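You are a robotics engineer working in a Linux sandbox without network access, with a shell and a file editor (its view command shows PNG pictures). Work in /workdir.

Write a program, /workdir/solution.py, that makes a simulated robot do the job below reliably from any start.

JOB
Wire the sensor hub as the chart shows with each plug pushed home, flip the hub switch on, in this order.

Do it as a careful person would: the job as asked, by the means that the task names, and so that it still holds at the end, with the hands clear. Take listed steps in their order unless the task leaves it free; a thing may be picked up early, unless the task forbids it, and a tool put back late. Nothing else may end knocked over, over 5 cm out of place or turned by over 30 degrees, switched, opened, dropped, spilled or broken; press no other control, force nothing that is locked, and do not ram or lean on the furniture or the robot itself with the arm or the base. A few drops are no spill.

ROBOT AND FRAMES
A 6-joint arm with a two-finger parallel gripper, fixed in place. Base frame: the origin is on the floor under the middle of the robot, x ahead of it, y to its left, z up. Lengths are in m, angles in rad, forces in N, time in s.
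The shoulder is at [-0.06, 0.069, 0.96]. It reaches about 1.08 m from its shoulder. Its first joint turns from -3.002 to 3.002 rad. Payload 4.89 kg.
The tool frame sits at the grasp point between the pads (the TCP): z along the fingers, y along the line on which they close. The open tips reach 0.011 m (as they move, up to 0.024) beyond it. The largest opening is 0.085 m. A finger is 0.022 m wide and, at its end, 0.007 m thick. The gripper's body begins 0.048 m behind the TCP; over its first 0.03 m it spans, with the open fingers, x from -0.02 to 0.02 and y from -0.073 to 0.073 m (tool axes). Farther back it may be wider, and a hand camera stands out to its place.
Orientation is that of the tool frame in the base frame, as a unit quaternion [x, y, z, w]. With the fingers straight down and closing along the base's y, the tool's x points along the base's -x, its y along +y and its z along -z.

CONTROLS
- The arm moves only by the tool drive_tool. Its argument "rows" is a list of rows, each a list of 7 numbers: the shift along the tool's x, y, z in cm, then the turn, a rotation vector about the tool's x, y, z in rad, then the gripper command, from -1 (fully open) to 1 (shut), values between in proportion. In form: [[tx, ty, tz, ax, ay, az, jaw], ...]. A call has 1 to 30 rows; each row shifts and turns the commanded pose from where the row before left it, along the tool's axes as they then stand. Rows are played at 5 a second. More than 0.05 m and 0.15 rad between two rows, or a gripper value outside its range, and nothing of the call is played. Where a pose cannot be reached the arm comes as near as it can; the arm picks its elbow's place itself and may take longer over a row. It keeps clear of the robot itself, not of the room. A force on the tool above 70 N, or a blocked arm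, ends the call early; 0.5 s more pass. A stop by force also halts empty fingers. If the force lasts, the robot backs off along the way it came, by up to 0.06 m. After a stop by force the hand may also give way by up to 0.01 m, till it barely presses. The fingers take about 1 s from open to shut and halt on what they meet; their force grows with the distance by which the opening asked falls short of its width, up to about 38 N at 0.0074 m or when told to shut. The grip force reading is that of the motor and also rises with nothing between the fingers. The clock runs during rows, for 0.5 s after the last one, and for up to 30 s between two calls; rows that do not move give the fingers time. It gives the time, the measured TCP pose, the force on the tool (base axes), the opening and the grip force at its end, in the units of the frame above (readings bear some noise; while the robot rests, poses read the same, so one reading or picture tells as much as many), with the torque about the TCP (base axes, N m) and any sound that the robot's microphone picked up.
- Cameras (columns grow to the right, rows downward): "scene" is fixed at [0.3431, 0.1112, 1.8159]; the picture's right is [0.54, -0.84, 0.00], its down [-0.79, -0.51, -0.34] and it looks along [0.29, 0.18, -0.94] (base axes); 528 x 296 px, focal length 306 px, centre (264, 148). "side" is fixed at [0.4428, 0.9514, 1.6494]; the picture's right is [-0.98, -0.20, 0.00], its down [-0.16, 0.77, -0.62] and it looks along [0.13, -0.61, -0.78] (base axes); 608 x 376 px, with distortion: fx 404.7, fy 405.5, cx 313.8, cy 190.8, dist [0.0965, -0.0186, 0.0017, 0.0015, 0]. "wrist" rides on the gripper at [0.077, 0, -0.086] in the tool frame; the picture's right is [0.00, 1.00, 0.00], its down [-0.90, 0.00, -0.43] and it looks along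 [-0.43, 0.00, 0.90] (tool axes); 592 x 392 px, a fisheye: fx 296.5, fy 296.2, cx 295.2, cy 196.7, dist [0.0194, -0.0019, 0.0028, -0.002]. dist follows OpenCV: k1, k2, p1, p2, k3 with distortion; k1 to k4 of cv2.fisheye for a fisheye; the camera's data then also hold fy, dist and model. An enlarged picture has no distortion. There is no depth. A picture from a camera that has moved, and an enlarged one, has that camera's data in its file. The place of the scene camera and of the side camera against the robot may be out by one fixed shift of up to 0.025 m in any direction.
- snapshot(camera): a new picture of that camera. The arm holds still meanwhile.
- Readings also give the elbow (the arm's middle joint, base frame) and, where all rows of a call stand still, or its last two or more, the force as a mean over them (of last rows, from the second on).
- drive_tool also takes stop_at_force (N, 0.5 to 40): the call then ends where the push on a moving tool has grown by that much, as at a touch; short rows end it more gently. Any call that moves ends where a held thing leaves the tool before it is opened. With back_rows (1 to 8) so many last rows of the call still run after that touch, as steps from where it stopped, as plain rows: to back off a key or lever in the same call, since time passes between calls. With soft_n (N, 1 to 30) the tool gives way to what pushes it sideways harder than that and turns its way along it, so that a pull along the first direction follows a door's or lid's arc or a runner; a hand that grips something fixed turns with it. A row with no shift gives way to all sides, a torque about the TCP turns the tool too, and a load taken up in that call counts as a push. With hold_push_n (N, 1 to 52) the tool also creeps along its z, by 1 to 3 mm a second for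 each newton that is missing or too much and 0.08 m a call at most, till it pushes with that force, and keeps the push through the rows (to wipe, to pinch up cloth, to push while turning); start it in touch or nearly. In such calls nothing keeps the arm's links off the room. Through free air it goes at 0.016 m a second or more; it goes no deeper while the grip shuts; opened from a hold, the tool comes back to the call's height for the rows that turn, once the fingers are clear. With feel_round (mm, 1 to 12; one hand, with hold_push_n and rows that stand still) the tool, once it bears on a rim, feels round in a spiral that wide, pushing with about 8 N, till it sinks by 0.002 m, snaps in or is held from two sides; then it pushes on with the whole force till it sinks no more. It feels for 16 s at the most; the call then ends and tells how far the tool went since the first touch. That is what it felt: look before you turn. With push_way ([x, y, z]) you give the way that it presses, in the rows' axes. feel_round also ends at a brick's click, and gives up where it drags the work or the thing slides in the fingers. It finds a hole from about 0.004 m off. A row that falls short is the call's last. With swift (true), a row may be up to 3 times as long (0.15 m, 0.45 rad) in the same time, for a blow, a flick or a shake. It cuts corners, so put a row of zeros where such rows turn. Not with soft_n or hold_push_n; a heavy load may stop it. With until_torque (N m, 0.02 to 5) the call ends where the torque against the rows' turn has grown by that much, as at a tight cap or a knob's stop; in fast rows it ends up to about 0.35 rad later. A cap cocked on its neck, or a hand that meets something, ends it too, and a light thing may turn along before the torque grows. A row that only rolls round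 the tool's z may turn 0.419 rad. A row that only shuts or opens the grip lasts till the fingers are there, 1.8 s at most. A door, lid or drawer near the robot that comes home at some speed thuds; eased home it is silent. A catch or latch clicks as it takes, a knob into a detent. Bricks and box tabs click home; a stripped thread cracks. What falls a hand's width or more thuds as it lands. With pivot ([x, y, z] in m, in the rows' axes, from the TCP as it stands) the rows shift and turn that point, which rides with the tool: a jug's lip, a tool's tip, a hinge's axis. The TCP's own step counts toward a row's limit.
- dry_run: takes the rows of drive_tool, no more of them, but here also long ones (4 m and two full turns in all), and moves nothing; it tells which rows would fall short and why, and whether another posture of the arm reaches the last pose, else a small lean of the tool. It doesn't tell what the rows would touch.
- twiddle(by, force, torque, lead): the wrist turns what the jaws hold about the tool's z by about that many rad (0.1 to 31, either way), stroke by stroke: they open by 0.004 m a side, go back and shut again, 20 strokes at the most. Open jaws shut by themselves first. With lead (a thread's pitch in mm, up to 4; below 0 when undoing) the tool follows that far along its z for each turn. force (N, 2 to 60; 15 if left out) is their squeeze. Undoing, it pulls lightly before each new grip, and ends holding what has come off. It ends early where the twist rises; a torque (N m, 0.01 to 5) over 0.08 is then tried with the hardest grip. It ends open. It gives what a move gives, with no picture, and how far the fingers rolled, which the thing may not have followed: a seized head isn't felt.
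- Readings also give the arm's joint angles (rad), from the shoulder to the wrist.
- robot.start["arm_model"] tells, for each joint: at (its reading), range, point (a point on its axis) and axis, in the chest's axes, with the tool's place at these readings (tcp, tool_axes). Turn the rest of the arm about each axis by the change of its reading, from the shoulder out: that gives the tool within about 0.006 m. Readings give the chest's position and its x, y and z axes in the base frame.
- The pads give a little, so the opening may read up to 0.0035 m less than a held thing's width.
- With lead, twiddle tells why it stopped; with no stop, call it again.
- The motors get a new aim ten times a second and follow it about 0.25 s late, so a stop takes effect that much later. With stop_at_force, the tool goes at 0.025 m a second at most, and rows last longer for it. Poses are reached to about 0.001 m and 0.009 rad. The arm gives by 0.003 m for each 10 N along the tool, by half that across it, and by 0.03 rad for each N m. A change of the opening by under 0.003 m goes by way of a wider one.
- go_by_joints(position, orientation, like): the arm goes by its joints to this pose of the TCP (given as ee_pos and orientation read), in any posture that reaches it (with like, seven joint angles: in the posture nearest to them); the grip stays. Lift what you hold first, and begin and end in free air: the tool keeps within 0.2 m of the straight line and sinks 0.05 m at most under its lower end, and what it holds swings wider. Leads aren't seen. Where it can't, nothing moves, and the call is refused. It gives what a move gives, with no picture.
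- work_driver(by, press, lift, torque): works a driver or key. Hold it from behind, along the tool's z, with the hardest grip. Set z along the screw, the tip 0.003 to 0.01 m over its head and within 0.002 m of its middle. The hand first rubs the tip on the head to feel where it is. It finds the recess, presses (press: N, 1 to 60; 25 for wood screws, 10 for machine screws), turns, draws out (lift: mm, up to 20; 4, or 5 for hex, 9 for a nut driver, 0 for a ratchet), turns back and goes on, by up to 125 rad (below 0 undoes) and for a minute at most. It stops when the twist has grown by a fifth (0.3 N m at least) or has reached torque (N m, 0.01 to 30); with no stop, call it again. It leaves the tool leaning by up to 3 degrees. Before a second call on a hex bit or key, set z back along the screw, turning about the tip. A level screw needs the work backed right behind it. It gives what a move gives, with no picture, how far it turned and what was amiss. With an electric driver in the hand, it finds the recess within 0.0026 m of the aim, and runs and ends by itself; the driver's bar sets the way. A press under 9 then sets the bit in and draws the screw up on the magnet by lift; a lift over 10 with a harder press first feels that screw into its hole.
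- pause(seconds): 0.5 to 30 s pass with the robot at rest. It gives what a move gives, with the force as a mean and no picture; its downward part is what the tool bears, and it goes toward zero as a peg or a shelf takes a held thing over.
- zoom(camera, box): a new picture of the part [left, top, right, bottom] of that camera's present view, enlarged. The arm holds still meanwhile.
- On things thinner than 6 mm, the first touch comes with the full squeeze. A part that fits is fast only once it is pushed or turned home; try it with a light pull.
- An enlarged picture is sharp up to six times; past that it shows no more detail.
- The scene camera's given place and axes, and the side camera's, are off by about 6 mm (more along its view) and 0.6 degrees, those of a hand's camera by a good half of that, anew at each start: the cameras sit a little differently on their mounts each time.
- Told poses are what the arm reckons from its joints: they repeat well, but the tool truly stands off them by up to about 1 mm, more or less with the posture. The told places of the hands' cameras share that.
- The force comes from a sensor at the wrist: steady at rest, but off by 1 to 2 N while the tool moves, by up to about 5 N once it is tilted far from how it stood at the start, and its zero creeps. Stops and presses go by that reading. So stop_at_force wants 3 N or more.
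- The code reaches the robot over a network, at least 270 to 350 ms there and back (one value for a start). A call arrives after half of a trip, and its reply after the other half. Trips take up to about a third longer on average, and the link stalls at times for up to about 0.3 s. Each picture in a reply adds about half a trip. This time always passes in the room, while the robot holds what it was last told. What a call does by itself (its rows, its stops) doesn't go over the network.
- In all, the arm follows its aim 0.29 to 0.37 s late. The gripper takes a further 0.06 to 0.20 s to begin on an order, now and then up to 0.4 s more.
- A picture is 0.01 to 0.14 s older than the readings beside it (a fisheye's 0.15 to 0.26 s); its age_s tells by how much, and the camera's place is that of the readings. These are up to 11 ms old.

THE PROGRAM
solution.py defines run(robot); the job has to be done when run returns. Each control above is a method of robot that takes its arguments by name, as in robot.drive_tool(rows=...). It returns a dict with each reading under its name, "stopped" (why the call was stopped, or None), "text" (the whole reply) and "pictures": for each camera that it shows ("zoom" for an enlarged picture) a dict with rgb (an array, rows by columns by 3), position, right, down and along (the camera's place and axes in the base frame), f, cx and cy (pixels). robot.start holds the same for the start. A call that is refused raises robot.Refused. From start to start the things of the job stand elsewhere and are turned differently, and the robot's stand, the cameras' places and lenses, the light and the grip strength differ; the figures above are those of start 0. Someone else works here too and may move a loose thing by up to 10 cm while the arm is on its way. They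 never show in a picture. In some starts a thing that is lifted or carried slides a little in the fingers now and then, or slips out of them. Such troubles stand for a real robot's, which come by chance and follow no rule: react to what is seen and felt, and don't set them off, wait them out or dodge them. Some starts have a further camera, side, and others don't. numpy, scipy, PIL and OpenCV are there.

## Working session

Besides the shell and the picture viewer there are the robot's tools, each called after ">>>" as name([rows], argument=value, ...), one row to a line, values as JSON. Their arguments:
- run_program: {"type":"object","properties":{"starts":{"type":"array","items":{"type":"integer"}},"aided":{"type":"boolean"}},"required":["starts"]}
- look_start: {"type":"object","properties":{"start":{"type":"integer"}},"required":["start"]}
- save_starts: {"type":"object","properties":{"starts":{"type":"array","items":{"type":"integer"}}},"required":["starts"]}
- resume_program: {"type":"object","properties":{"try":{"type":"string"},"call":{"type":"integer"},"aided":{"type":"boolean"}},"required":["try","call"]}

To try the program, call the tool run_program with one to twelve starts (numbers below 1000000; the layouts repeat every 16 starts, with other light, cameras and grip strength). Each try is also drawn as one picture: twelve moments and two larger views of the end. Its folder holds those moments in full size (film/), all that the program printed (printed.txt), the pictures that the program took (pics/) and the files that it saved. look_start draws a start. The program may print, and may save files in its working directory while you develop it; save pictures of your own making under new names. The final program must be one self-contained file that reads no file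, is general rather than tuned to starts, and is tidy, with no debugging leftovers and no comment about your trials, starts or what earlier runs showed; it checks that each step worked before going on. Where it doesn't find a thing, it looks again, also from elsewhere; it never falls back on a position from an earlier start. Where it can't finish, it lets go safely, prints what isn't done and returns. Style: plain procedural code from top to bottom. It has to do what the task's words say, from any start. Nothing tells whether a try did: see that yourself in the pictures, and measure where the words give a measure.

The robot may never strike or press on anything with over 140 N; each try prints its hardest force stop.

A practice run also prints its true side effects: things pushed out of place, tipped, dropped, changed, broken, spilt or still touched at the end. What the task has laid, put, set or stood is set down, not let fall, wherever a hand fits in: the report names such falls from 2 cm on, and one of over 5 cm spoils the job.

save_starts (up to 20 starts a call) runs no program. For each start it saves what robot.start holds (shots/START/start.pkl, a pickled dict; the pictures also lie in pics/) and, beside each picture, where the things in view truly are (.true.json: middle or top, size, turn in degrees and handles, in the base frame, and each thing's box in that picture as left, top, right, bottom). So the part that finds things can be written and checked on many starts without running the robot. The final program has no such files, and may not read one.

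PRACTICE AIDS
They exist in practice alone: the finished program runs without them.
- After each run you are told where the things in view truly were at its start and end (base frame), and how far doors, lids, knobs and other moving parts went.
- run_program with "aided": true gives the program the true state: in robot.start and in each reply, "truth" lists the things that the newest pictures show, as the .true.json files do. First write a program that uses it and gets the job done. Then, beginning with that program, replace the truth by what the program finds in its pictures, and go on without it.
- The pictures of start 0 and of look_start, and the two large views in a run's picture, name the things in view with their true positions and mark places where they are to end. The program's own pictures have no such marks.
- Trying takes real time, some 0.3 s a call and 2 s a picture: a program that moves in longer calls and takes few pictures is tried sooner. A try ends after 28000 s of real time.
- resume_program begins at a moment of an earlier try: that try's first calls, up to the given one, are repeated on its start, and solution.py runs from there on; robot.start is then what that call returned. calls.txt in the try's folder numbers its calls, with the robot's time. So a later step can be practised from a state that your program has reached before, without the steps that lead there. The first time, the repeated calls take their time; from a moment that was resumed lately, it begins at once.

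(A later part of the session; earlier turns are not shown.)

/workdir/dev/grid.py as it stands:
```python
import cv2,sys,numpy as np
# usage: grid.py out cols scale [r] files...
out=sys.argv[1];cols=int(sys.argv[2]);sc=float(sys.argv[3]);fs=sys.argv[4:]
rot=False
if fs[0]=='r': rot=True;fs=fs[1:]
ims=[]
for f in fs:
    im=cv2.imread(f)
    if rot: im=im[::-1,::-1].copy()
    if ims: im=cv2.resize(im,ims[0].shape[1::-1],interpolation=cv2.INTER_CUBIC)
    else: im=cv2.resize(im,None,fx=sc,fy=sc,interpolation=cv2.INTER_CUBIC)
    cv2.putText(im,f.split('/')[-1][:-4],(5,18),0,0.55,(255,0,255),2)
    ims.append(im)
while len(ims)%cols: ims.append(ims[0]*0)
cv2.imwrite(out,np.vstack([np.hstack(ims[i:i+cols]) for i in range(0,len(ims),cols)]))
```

View /workdir/dev/g.png

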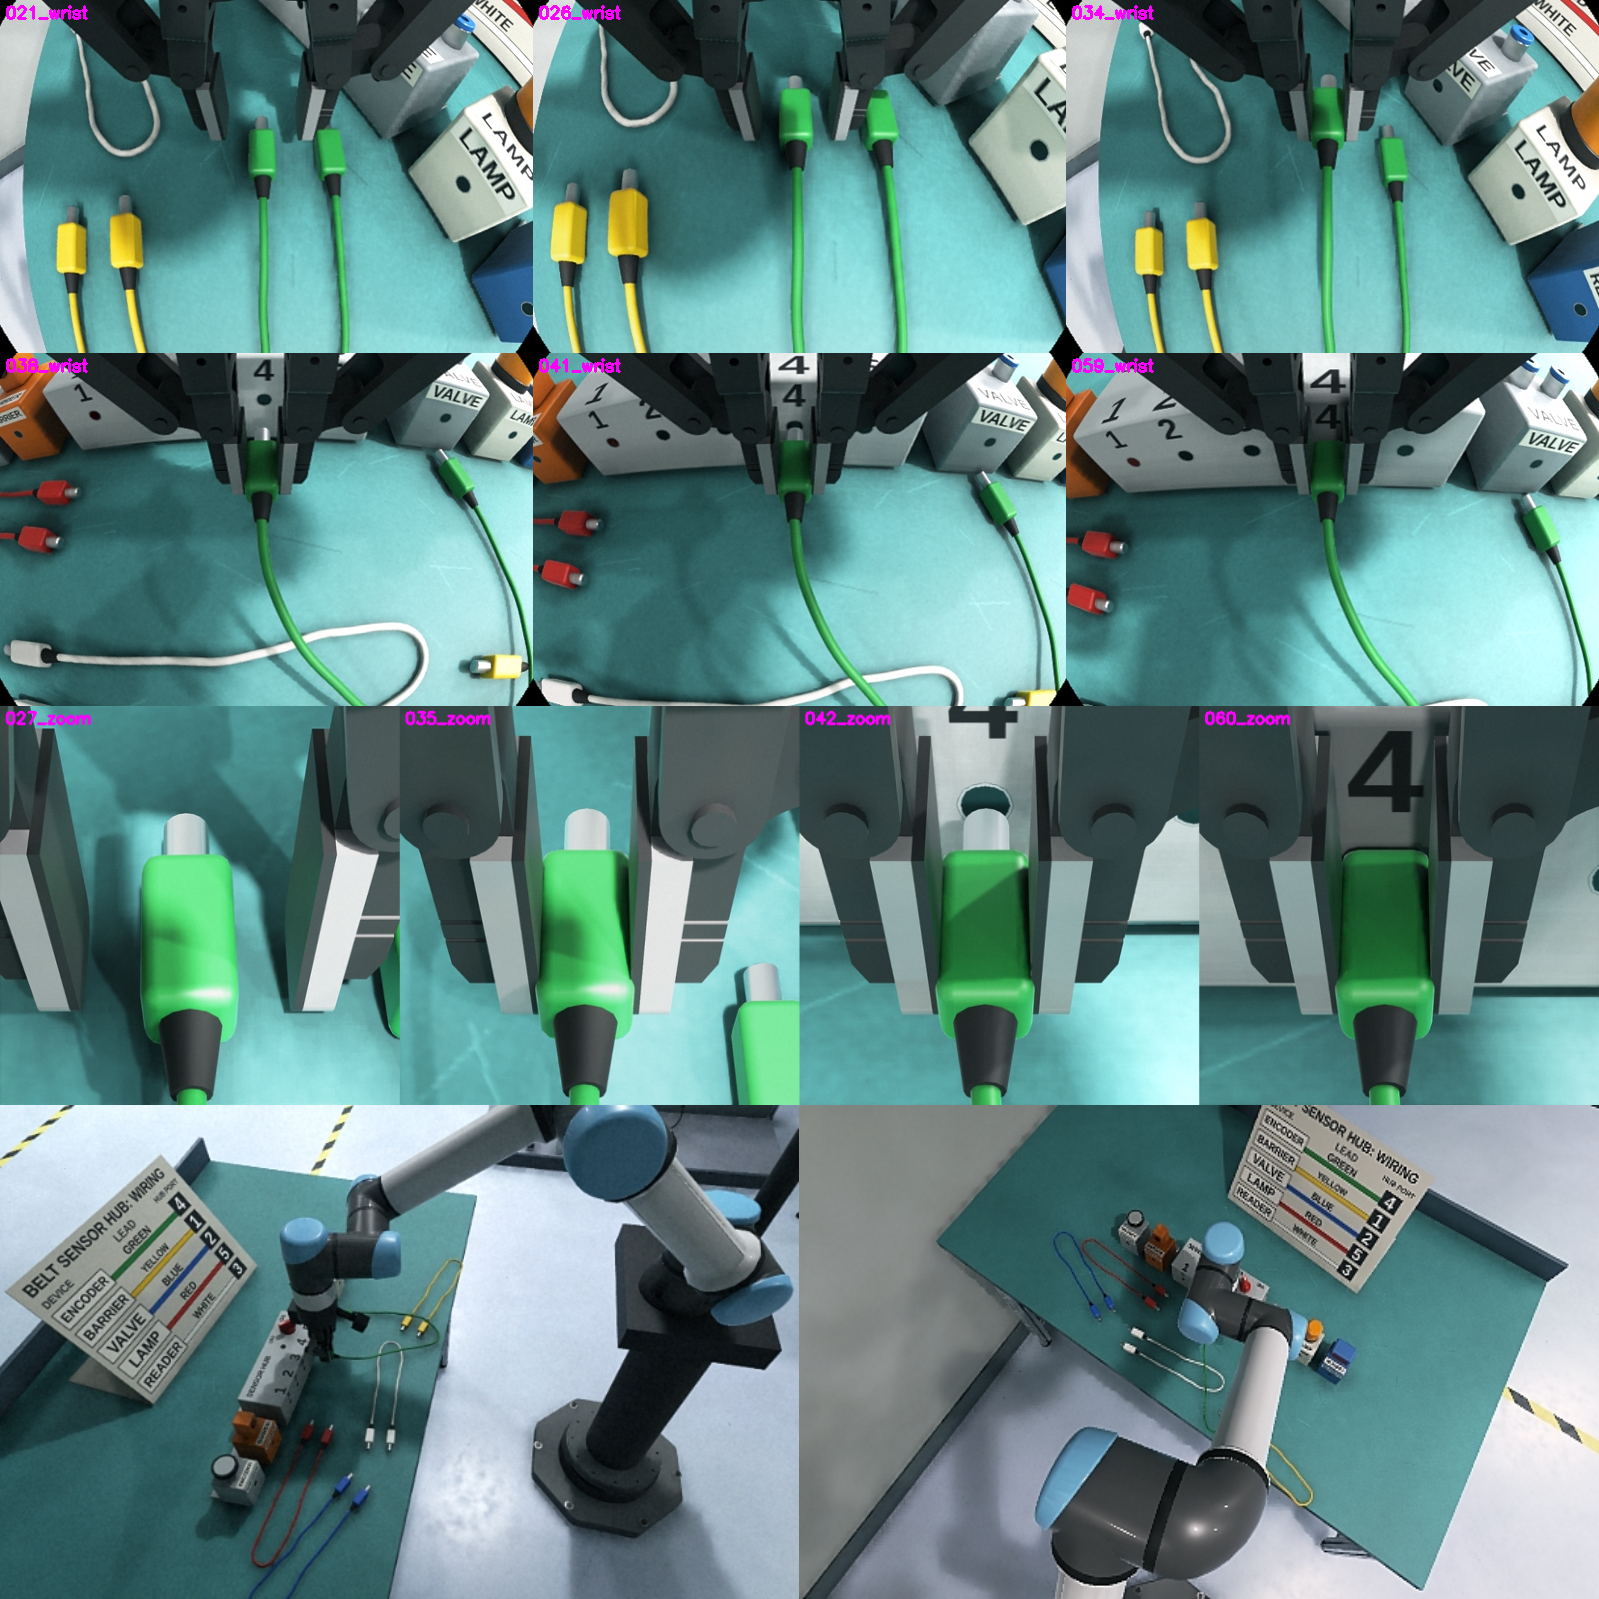

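```bash
cd /workdir; cat > dev/base.py <<'E'
import numpy as np, pickle
from scipy.spatial.transform import Rotation as Rot
np.set_printoptions(precision=4,suppress=True,linewidth=200)
DOWN=np.array([[-1,0,0],[0,1,0],[0,0,-1.]])
S={}
def pose(r): return np.array(r['ee_pos']), Rot.from_quat(r['orientation']).as_matrix()
def rows_to(p0,R0,p1,R1,jaw,step=0.04,turn=0.12):
    rv=Rot.from_matrix(R0.T@R1).as_rotvec()
    n=max(1,int(np.ceil(max(np.linalg.norm(p1-p0)/step,np.linalg.norm(rv)/turn))))
    rows=[];R=R0
    for i in range(n):
        rows.append([*(R.T@(p1-p0)/n*100),*(rv/n),jaw]); R=R@Rot.from_rotvec(rv/n).as_matrix()
    return [[float(x) for x in r] for r in rows]
def show(tag):
    r=S['r'];p,R=pose(r)
    extra=[l for l in r['text'].split('\n') if l.split(':')[0] not in ('t','ee_pos','orientation','contact_force','torque','width','grip_force','joint angles','elbow','chest position','chest axes',"joints allow a turn about the tool's z of",'mean force')]
    print(tag,r['t'],p,'e',((p-S.get('p',p))*1000).round(1),Rot.from_matrix(R@S.get('R',R).T).as_rotvec().round(3),'F',r['contact_force'],r['torque'],'w',r['width'],r['grip_force'],r['stopped'],extra)
def go(robot,p,R,jaw=-1,step=0.04,quiet=False,**kw):
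    p0,R0=pose(S['r']); rows=rows_to(p0,R0,np.array(p),R,jaw,step)+[[0,0,0,0,0,0,jaw]]*2
    S['p'],S['R']=np.array(p),R
    while rows:
        S['r']=robot.drive_tool(rows=rows[:30],**kw); rows=rows[30:]
    if not quiet: show('go')
def rel(robot,d,jaw,n=1,**kw):
    p0,R0=pose(S['r']); S['r']=robot.drive_tool(rows=[[*map(float,R0.T@np.array(d)*100/n),0,0,0,jaw]]*n,**kw); show('rel')
def still(robot,jaw,n=1):
    S['r']=robot.drive_tool(rows=[[0,0,0,0,0,0,jaw]]*n); show('still')
def ori(yaw,a=0): return Rot.from_euler('z',yaw,degrees=True).as_matrix()@Rot.from_euler('y',-a,degrees=True).as_matrix()@DOWN
E
cat dev/base.py - > solution.py <<'E'
def run(robot):
    S['r']=robot.start
    def snap(c='wrist'):
        r=robot.snapshot(camera=c); print([(t['centre'],t['yaw'],t['tilt']) for t in r['truth'] if t['name']=='green plug']); return r
    for i in range(9): rel(robot,[-0.001*(1 if i else 3),0,0],1)
    snap()
    rel(robot,[-0.02,0,0],1,4,stop_at_force=30)
    still(robot,1,2)
    snap()
    go(robot,[0.70,0.31,0.80],ori(0),1,0.02)
    for z in (0.9,1.05,1.25):
        go(robot,[0.68,0.30,z],ori(0),1,0.02); snap('side')
    go(robot,[0.70,0.30,1.15],ori(0),1,0.02)
    go(robot,[0.70,0.45,0.95],ori(0),1,0.02); snap('side')
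    go(robot,[0.75,0.60,0.80],ori(0),1,0.02); snap('side')
    go(robot,[0.75,0.60,0.767],ori(0),1,0.02); still(robot,0.2)
    go(robot,[0.75,0.60,0.9],ori(0),0.2)
    go(robot,[0.70,0.35,1.05],ori(0),-1); snap()
    go(robot,[0.80,0.35,1.00],ori(0,25),-1); snap();robot.zoom(camera='wrist',box=[148,100,444,392])
    go(robot,[0.80,0.35,1.05],ori(0,55),-1); snap();robot.zoom(camera='wrist',box=[148,50,444,346])
    go(robot,[0.84,0.285,0.92],ori(0),-1); snap();robot.zoom(camera='wrist',box=[226,170,366,310])
    go(robot,[0.84,0.285,0.92],ori(45),0.2); snap();robot.zoom(camera='wrist',box=[226,170,366,310])
    go(robot,[0.84,0.285,0.845],ori(45),0.2,0.02); snap('side')
    still(robot,1)
    for i in range(7):
        S['r']=robot.drive_tool(rows=[[0,0,0,0,0,0.125,1]]*2,until_torque=0.6); show('turn')
        print([t['now'] for t in S['r'].get('truth',[]) if 'switch' in t['name']])
    still(robot,0.2)
    go(robot,[0.84,0.285,0.92],ori(-45),0.2)
    go(robot,[0.84,0.285,0.92],ori(0),-1); snap();robot.zoom(camera='wrist',box=[226,170,366,310])
E
```

```text
(no output)
```

>>> resume_program(try="003_start0", call=49, aided=true)

```text
start 0: the program ran to its end; ended at 144 s after 57 calls; force stops 0; side effects: none; picture: runs/004_start0/film.png
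truly, at the start (base frame, m): green lead middle [0.673, 0.043, 0.743]; green plug middle [0.712, 0.175, 0.747], turned 64.0 degrees; green plug middle [0.748, 0.159, 0.747], turned 67.0 degrees; yellow lead middle [0.568, 0.032, 0.743]; yellow plug middle [0.582, 0.17, 0.747], turned 68.0 degrees; yellow plug middle [0.62, 0.16, 0.747], turned 77.0 degrees; blue lead middle [0.686, 0.695, 0.743]; blue plug middle [0.614, 0.578, 0.747], turned 67.0 degrees; blue plug middle [0.651, 0.562, 0.747], turned 74.0 degrees; red lead middle [0.736, 0.61, 0.743]; red plug middle [0.707, 0.475, 0.747], turned 93.0 degrees; red plug middle [0.747, 0.472, 0.747], turned 85.0 degrees; white lead middle [0.627, 0.32, 0.743]; white plug middle [0.589, 0.452, 0.747], turned 97.0 degrees; white plug middle [0.628, 0.457, 0.747], turned 99.0 degrees; hub switch middle [0.84, 0.285, 0.823], turned to 0.0 degrees (shut 0.0, open 90.0)
truly, at the end (base frame, m): green lead middle [0.582, 0.521, 0.749]; green plug middle [0.752, 0.601, 0.753], turned 176.0 degrees; green plug middle [0.571, 0.323, 0.747], turned -25.0 degrees; yellow lead middle [0.567, 0.032, 0.743]; yellow plug middle [0.582, 0.17, 0.747], turned 71.0 degrees; yellow plug middle [0.62, 0.16, 0.747], turned 88.0 degrees; blue lead middle [0.686, 0.695, 0.743]; blue plug middle [0.614, 0.578, 0.747], turned 146.0 degrees; blue plug middle [0.651, 0.562, 0.747], turned 74.0 degrees; red lead middle [0.736, 0.61, 0.743]; red plug middle [0.707, 0.475, 0.747], turned 93.0 degrees; red plug middle [0.747, 0.472, 0.747], turned 83.0 degrees; white lead middle [0.625, 0.319, 0.743]; white plug middle [0.591, 0.452, 0.747], turned 111.0 degrees; white plug middle [0.628, 0.457, 0.747], turned 103.0 degrees; hub switch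 middle [0.84, 0.285, 0.823], turned to 90.0 degrees (shut 0.0, open 90.0)
truly, parts that move: hub switch turns from 0 (shut) to 90 (open) degrees: 0 at the start, 0 to 90 on the way, 90 at the end
 77), ([0.571, 0.323, 0.747], -25.0, 90)]
go 117.3 [0.8399 0.2853 0.9196] e [-0.1  0.3 -0.4] [ 0.002  0.    -0.002] F [-0.5, -0.2, 0.2] [0.03, -0.08, -0.01] w 0.0848 0.0 None []
[([0.752, 0.601, 0.753], 176.0, 77), ([0.571, 0.323, 0.747], -25.0, 90)]
go 121.1 [0.8398 0.2853 0.9205] e [-0.2  0.3  0.5] [ 0.002  0.001 -0.004] F [-0.4, 0.0, -0.1] [0.01, -0.05, 0.0] w 0.0341 0.1 None []
[([0.752, 0.601, 0.753], 176.0, 77), ([0.571, 0.323, 0.747], -25.0, 90)]
go 124.3 [0.8406 0.2843 0.8453] e [ 0.6 -0.7  0.3] [0.002 0.001 0.003] F [-0.3, 0.0, 0.1] [0.0, -0.03, -0.01] w 0.0341 0.1 None []
[([0.752, 0.601, 0.753], 176.0, 77), ([0.571, 0.323, 0.747], -25.0, 90)]
still 126.9 [0.8402 0.2846 0.8452] e [ 0.2 -0.4  0.2] [-0.004 -0.002  0.   ] F [-1.5, 0.9, 1.4] [-0.05, 0.12, -0.14] w 0.0088 37.7 None []
turn 128.3 [0.8403 0.2846 0.8452] e [ 0.3 -0.4  0.2] [-0.003  0.001 -0.243] F [-0.5, 0.0, 0.0] [-0.12, 0.22, 0.02] w 0.0088 37.9 None []
[13.8]
turn 129.9 [0.8403 0.2846 0.8452] e [ 0.3 -0.4  0.2] [-0.003  0.001 -0.494] F [-1.9, -0.4, 0.1] [0.08, -0.4, 0.01] w 0.0088 38.1 None []
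[28.2]
turn 131.2 [0.8403 0.2846 0.8452] e [ 0.3 -0.4  0.2] [-0.003  0.001 -0.747] F [0.1, -0.6, -0.3] [0.09, 0.16, 0.02] w 0.0088 38.1 None []
[42.7]
turn 132.6 [0.8403 0.2845 0.8452] e [ 0.3 -0.5  0.2] [-0.005  0.    -0.996] F [-0.4, -0.3, 0.5] [0.1, 0.23, 0.02] w 0.0088 37.7 None []
[56.9]
turn 134.0 [0.8404 0.2845 0.8452] e [ 0.4 -0.5  0.2] [-0.003  0.001 -1.245] F [0.0, -0.3, 0.8] [0.02, 0.03, 0.02] w 0.0088 37.2 None ['heard: click']
[71.2]
turn 135.3 [0.8403 0.2844 0.8452] e [ 0.3 -0.6  0.2] [-0.003  0.001 -1.496] F [-0.1, -0.4, 0.1] [-0.14, -0.11, -0.01] w 0.0088 37.7 None []
[85.6]
turn 136.7 [0.8402 0.2846 0.8453] e [ 0.2 -0.4  0.3] [-0.004  0.003 -1.58 ] F [-0.9, -0.5, -0.1] [0.06, -0.03, 0.48] w 0.0091 38.3 stopped in row 2: the torque grew by the amount asked; the commanded pose is now the measured one ['stopped in row 2: the torque grew by the amount asked; the commanded pose is now the measured one']
[90.0]
still 138.3 [0.8402 0.2846 0.8453] e [ 0.2 -0.4  0.3] [-0.003  0.001 -1.595] F [-0.4, -0.7, -0.1] [0.12, -0.06, 0.0] w 0.0335 0.1 None []
go 140.2 [0.8402 0.2848 0.9194] e [ 0.2 -0.2 -0.6] [-0.002  0.001 -0.   ] F [-0.4, -0.6, -0.7] [0.1, -0.03, -0.01] w 0.0335 0.0 None []
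go 142.9 [0.8398 0.2847 0.9202] e [-0.2 -0.3  0.2] [ 0.     0.    -0.002] F [0.0, -0.6, -1.2] [0.11, 0.01, -0.01] w 0.0853 0.0 None []
[([0.752, 0.601, 0.753], 176.0, 77), ([0.571, 0.323, 0.747], -25.0, 90)]
```

```bash
cd /workdir; d=$(ls -d runs/* | tail -1); echo $d; cat $d/printed.txt | head -24; ls $d/pics | grep png | tr '\n' ' '
```

```text
runs/004_start0
rel 61.5 [0.7751 0.3097 0.7983] e [0. 0. 0.] [0. 0. 0.] F [-19.3, -7.8, -16.5] [-0.22, 0.46, -0.17] w 0.0148 38.1 None []
rel 62.7 [0.7751 0.3097 0.7983] e [0. 0. 0.] [0. 0. 0.] F [-18.3, -9.9, -16.7] [-0.18, 0.38, -0.18] w 0.0148 37.6 None []
rel 63.9 [0.7751 0.3097 0.7982] e [0. 0. 0.] [0. 0. 0.] F [-15.5, -8.2, -17.2] [-0.15, 0.32, -0.15] w 0.0148 37.8 None []
rel 65.0 [0.775  0.3097 0.7982] e [0. 0. 0.] [0. 0. 0.] F [-10.8, -8.4, -17.7] [-0.15, 0.36, -0.15] w 0.0148 37.6 None []
rel 66.3 [0.775  0.3097 0.7982] e [0. 0. 0.] [0. 0. 0.] F [-8.1, -6.9, -18.2] [-0.13, 0.29, -0.14] w 0.0148 37.5 None []
rel 67.4 [0.7749 0.3097 0.7982] e [0. 0. 0.] [0. 0. 0.] F [-4.2, -7.2, -18.8] [-0.08, 0.26, -0.13] w 0.0148 37.8 None []
rel 68.6 [0.7749 0.3096 0.7983] e [0. 0. 0.] [0. 0. 0.] F [-0.8, -5.8, -19.8] [-0.06, 0.29, -0.12] w 0.0148 38.5 None []
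rel 69.7 [0.7748 0.3097 0.7984] e [0. 0. 0.] [0. 0. 0.] F [0.4, -7.4, -19.7] [-0.08, 0.26, -0.13] w 0.0148 37.8 None []
rel 70.9 [0.7743 0.3095 0.7988] e [0. 0. 0.] [0. 0. 0.] F [2.8, -5.6, -19.2] [-0.11, 0.23, -0.12] w 0.0148 37.8 None []
[([0.775, 0.31, 0.781], -173.0, 89), ([0.76, 0.161, 0.747], 176.0, 90)]
rel 73.2 [0.7545 0.3128 0.8086] e [0. 0. 0.] [0. 0. 0.] F [-0.1, -0.3, -0.2] [0.03, 0.01, 0.02] w 0.0148 37.6 None ['heard: pop']
still 74.5 [0.7545 0.3128 0.8084] e [0. 0. 0.] [0. 0. 0.] F [0.2, -0.4, -0.1] [0.06, 0.04, 0.0] w 0.0148 37.6 None []
[([0.756, 0.313, 0.789], 175.0, 87), ([0.76, 0.16, 0.747], 157.0, 90)]
go 77.0 [0.7005 0.3098 0.7998] e [ 0.5 -0.2 -0.2] [-0.004 -0.006 -0.002] F [0.4, -0.6, -0.3] [0.09, 0.05, -0.01] w 0.0148 37.9 None []
go 79.5 [0.68   0.2995 0.8998] e [ 0.  -0.5 -0.2] [ 0.     0.002 -0.002] F [-0.3, 0.3, -1.6] [-0.05, -0.04, 0.0] w 0.0148 38.2 None []
[([0.681, 0.3, 0.881], -177.0, 85), ([0.762, 0.16, 0.747], 122.0, 90)]
go 83.0 [0.6801 0.2999 1.0505] e [ 0.1 -0.1  0.5] [0.002 0.    0.008] F [-1.0, 0.1, -1.2] [-0.01, -0.14, -0.01] w 0.0148 38.0 None []
[([0.681, 0.3, 1.031], -177.0, 86), ([0.739, 0.177, 0.752], 60.0, 73)]
go 86.8 [0.68   0.2997 1.2491] e [ 0.  -0.3 -0.9] [-0.004  0.004 -0.002] F [-1.1, -0.2, -1.2] [0.05, -0.18, -0.03] w 0.0148 37.7 None []
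[([0.68, 0.3, 1.23], -175.0, 85), ([0.63, 0.265, 0.791], 8.0, 7)]
go 89.8 [0.7007 0.3009 1.1501] e [0.7 0.9 0.1] [ 0.006 -0.006 -0.002] F [-0.7, -1.2, -0.1] [0.19, -0.09, 0.0] w 0.0148 37.8 None []
go 93.8 [0.6998 0.4493 0.9501] e [-0.2 -0.7  0.1] [-0.002  0.002 -0.004] F [-0.6, -0.1, 0.2] [0.04, -0.07, 0.02] w 0.0148 38.1 None []
[([0.7, 0.449, 0.931], -176.0, 86), ([0.556, 0.32, 0.747], -2.0, 90)]
go 97.8 [0.7488 0.6    0.7997] e [-1.2  0.  -0.3] [-0.004  0.004  0.006] F [-0.6, -0.5, -0.4] [0.07, -0.08, 0.02] w 0.0148 38.2 None []
072_wrist.png 075_wrist.png 079_side.png 082_side.png 084_side.png 088_side.png 091_side.png 097_wrist.png 100_wrist.png 101_zoom.png 103_wrist.png 104_zoom.png 107_wrist.png 108_zoom.png 110_wrist.png 111_zoom.png 114_side.png 128_wrist.png 129_zoom.png 
```

```bash
cd /workdir; P=runs/004_start0/pics; python3 dev/grid.py dev/g.png 3 0.87 $P/079_side.png $P/082_side.png $P/084_side.png $P/088_side.png $P/091_side.png $P/114_side.png;  python3 dev/grid.py dev/g2.png 3 0.89 r $P/097_wrist.png $P/100_wrist.png $P/103_wrist.png; python3 dev/grid.py dev/g3.png 4 0.7 r $P/104_zoom.png $P/108_zoom.png $P/111_zoom.png $P/129_zoom.png; cat > dev/vs.py <<'E'
import cv2,sys,numpy as np
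ims=[cv2.imread(f) for f in sys.argv[2:]];w=ims[0].shape[1]
cv2.imwrite(sys.argv[1],np.vstack([cv2.resize(b,(w,int(b.shape[0]*w/b.shape[1])),interpolation=cv2.INTER_AREA) for b in ims]))
E
python3 dev/vs.py dev/g.png dev/g.png dev/g2.png dev/g3.png
```

```text
(no output)
```

View /workdir/dev/g.png

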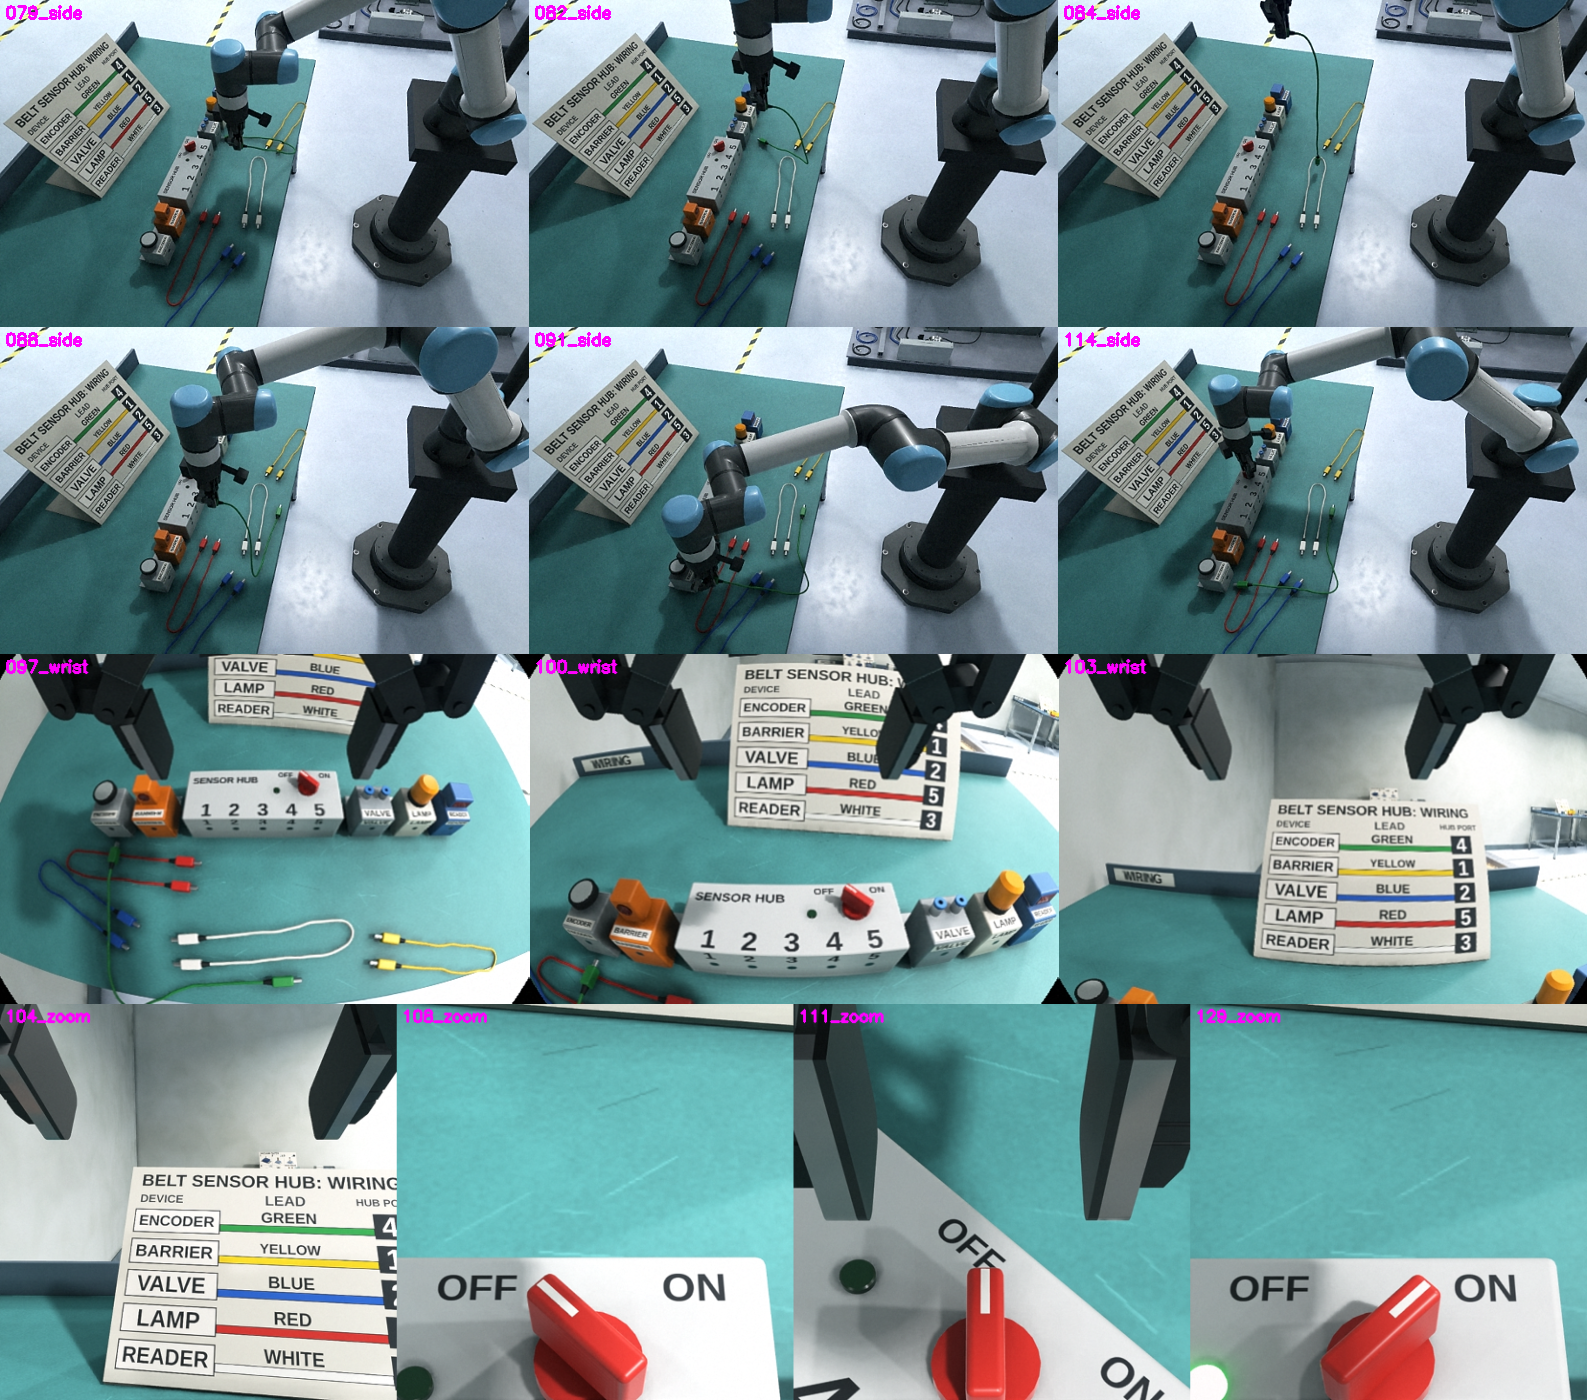

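```bash
cd /workdir; cat dev/base.py - > solution.py <<'E'
CAM=np.array([0.077,0,-0.086])
def run(robot):
    S['r']=robot.start
    log={}
    def keep(name,r):
        r['pose']={k:S['r'][k] for k in ('ee_pos','orientation','joint angles')}
        log[name]=r; return r
    def snap(name): return keep(name,robot.snapshot(camera='wrist'))
    def zoom(name,box): return keep(name,robot.zoom(camera='wrist',box=box))
    def cam(p,R,jaw=-1): go(robot,np.array(p)-R@CAM,R,jaw,quiet=True)
    cam([0.48,0.25,1.25],ori(0)); r=snap('over')
    sw=[t for t in r['truth'] if t['name']=='hub switch'][0]['pivot']
    hx,hy=sw[0]-0.05,sw[1]+0.065
    log['hub']=(hx,hy)
    cam([hx-0.10,hy,1.15],ori(0,42)); snap('chart'); zoom('chartz',[150,30,442,260])
    for i,(dy,yaw,tilt,dx,h) in enumerate([(-0.25,0,42,0.19,0.90),(-0.08,-35,20,0.16,0.94),(0,0,42,0.19,0.90),(0.03,35,20,0.16,0.94),(0.2,0,42,0.19,0.90)]):
        cam([hx-dx,hy+dy,h],ori(yaw,tilt)); snap('row%d'%i); show('row')
    for i,dy in enumerate((0.2,-0.24)):
        cam([hx-0.22,hy+dy,1.10],ori(0)); r=snap('sur%d'%i); zoom('surz%d'%i,[70,0,522,300])
    T=[t for t in log['over']['truth'] if 'plug' in t['name']]
    for col in ('yellow','green','white','red','blue'):
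        c=np.mean([t['centre'] for t in T if col in t['name']],0)
        cam([c[0]-0.025,c[1],0.98],ori(0,-8)); snap('near'+col); zoom('nearz'+col,[170,10,422,250])
    pickle.dump(log,open('log.pkl','wb'))
E
```

```text
(no output)
```

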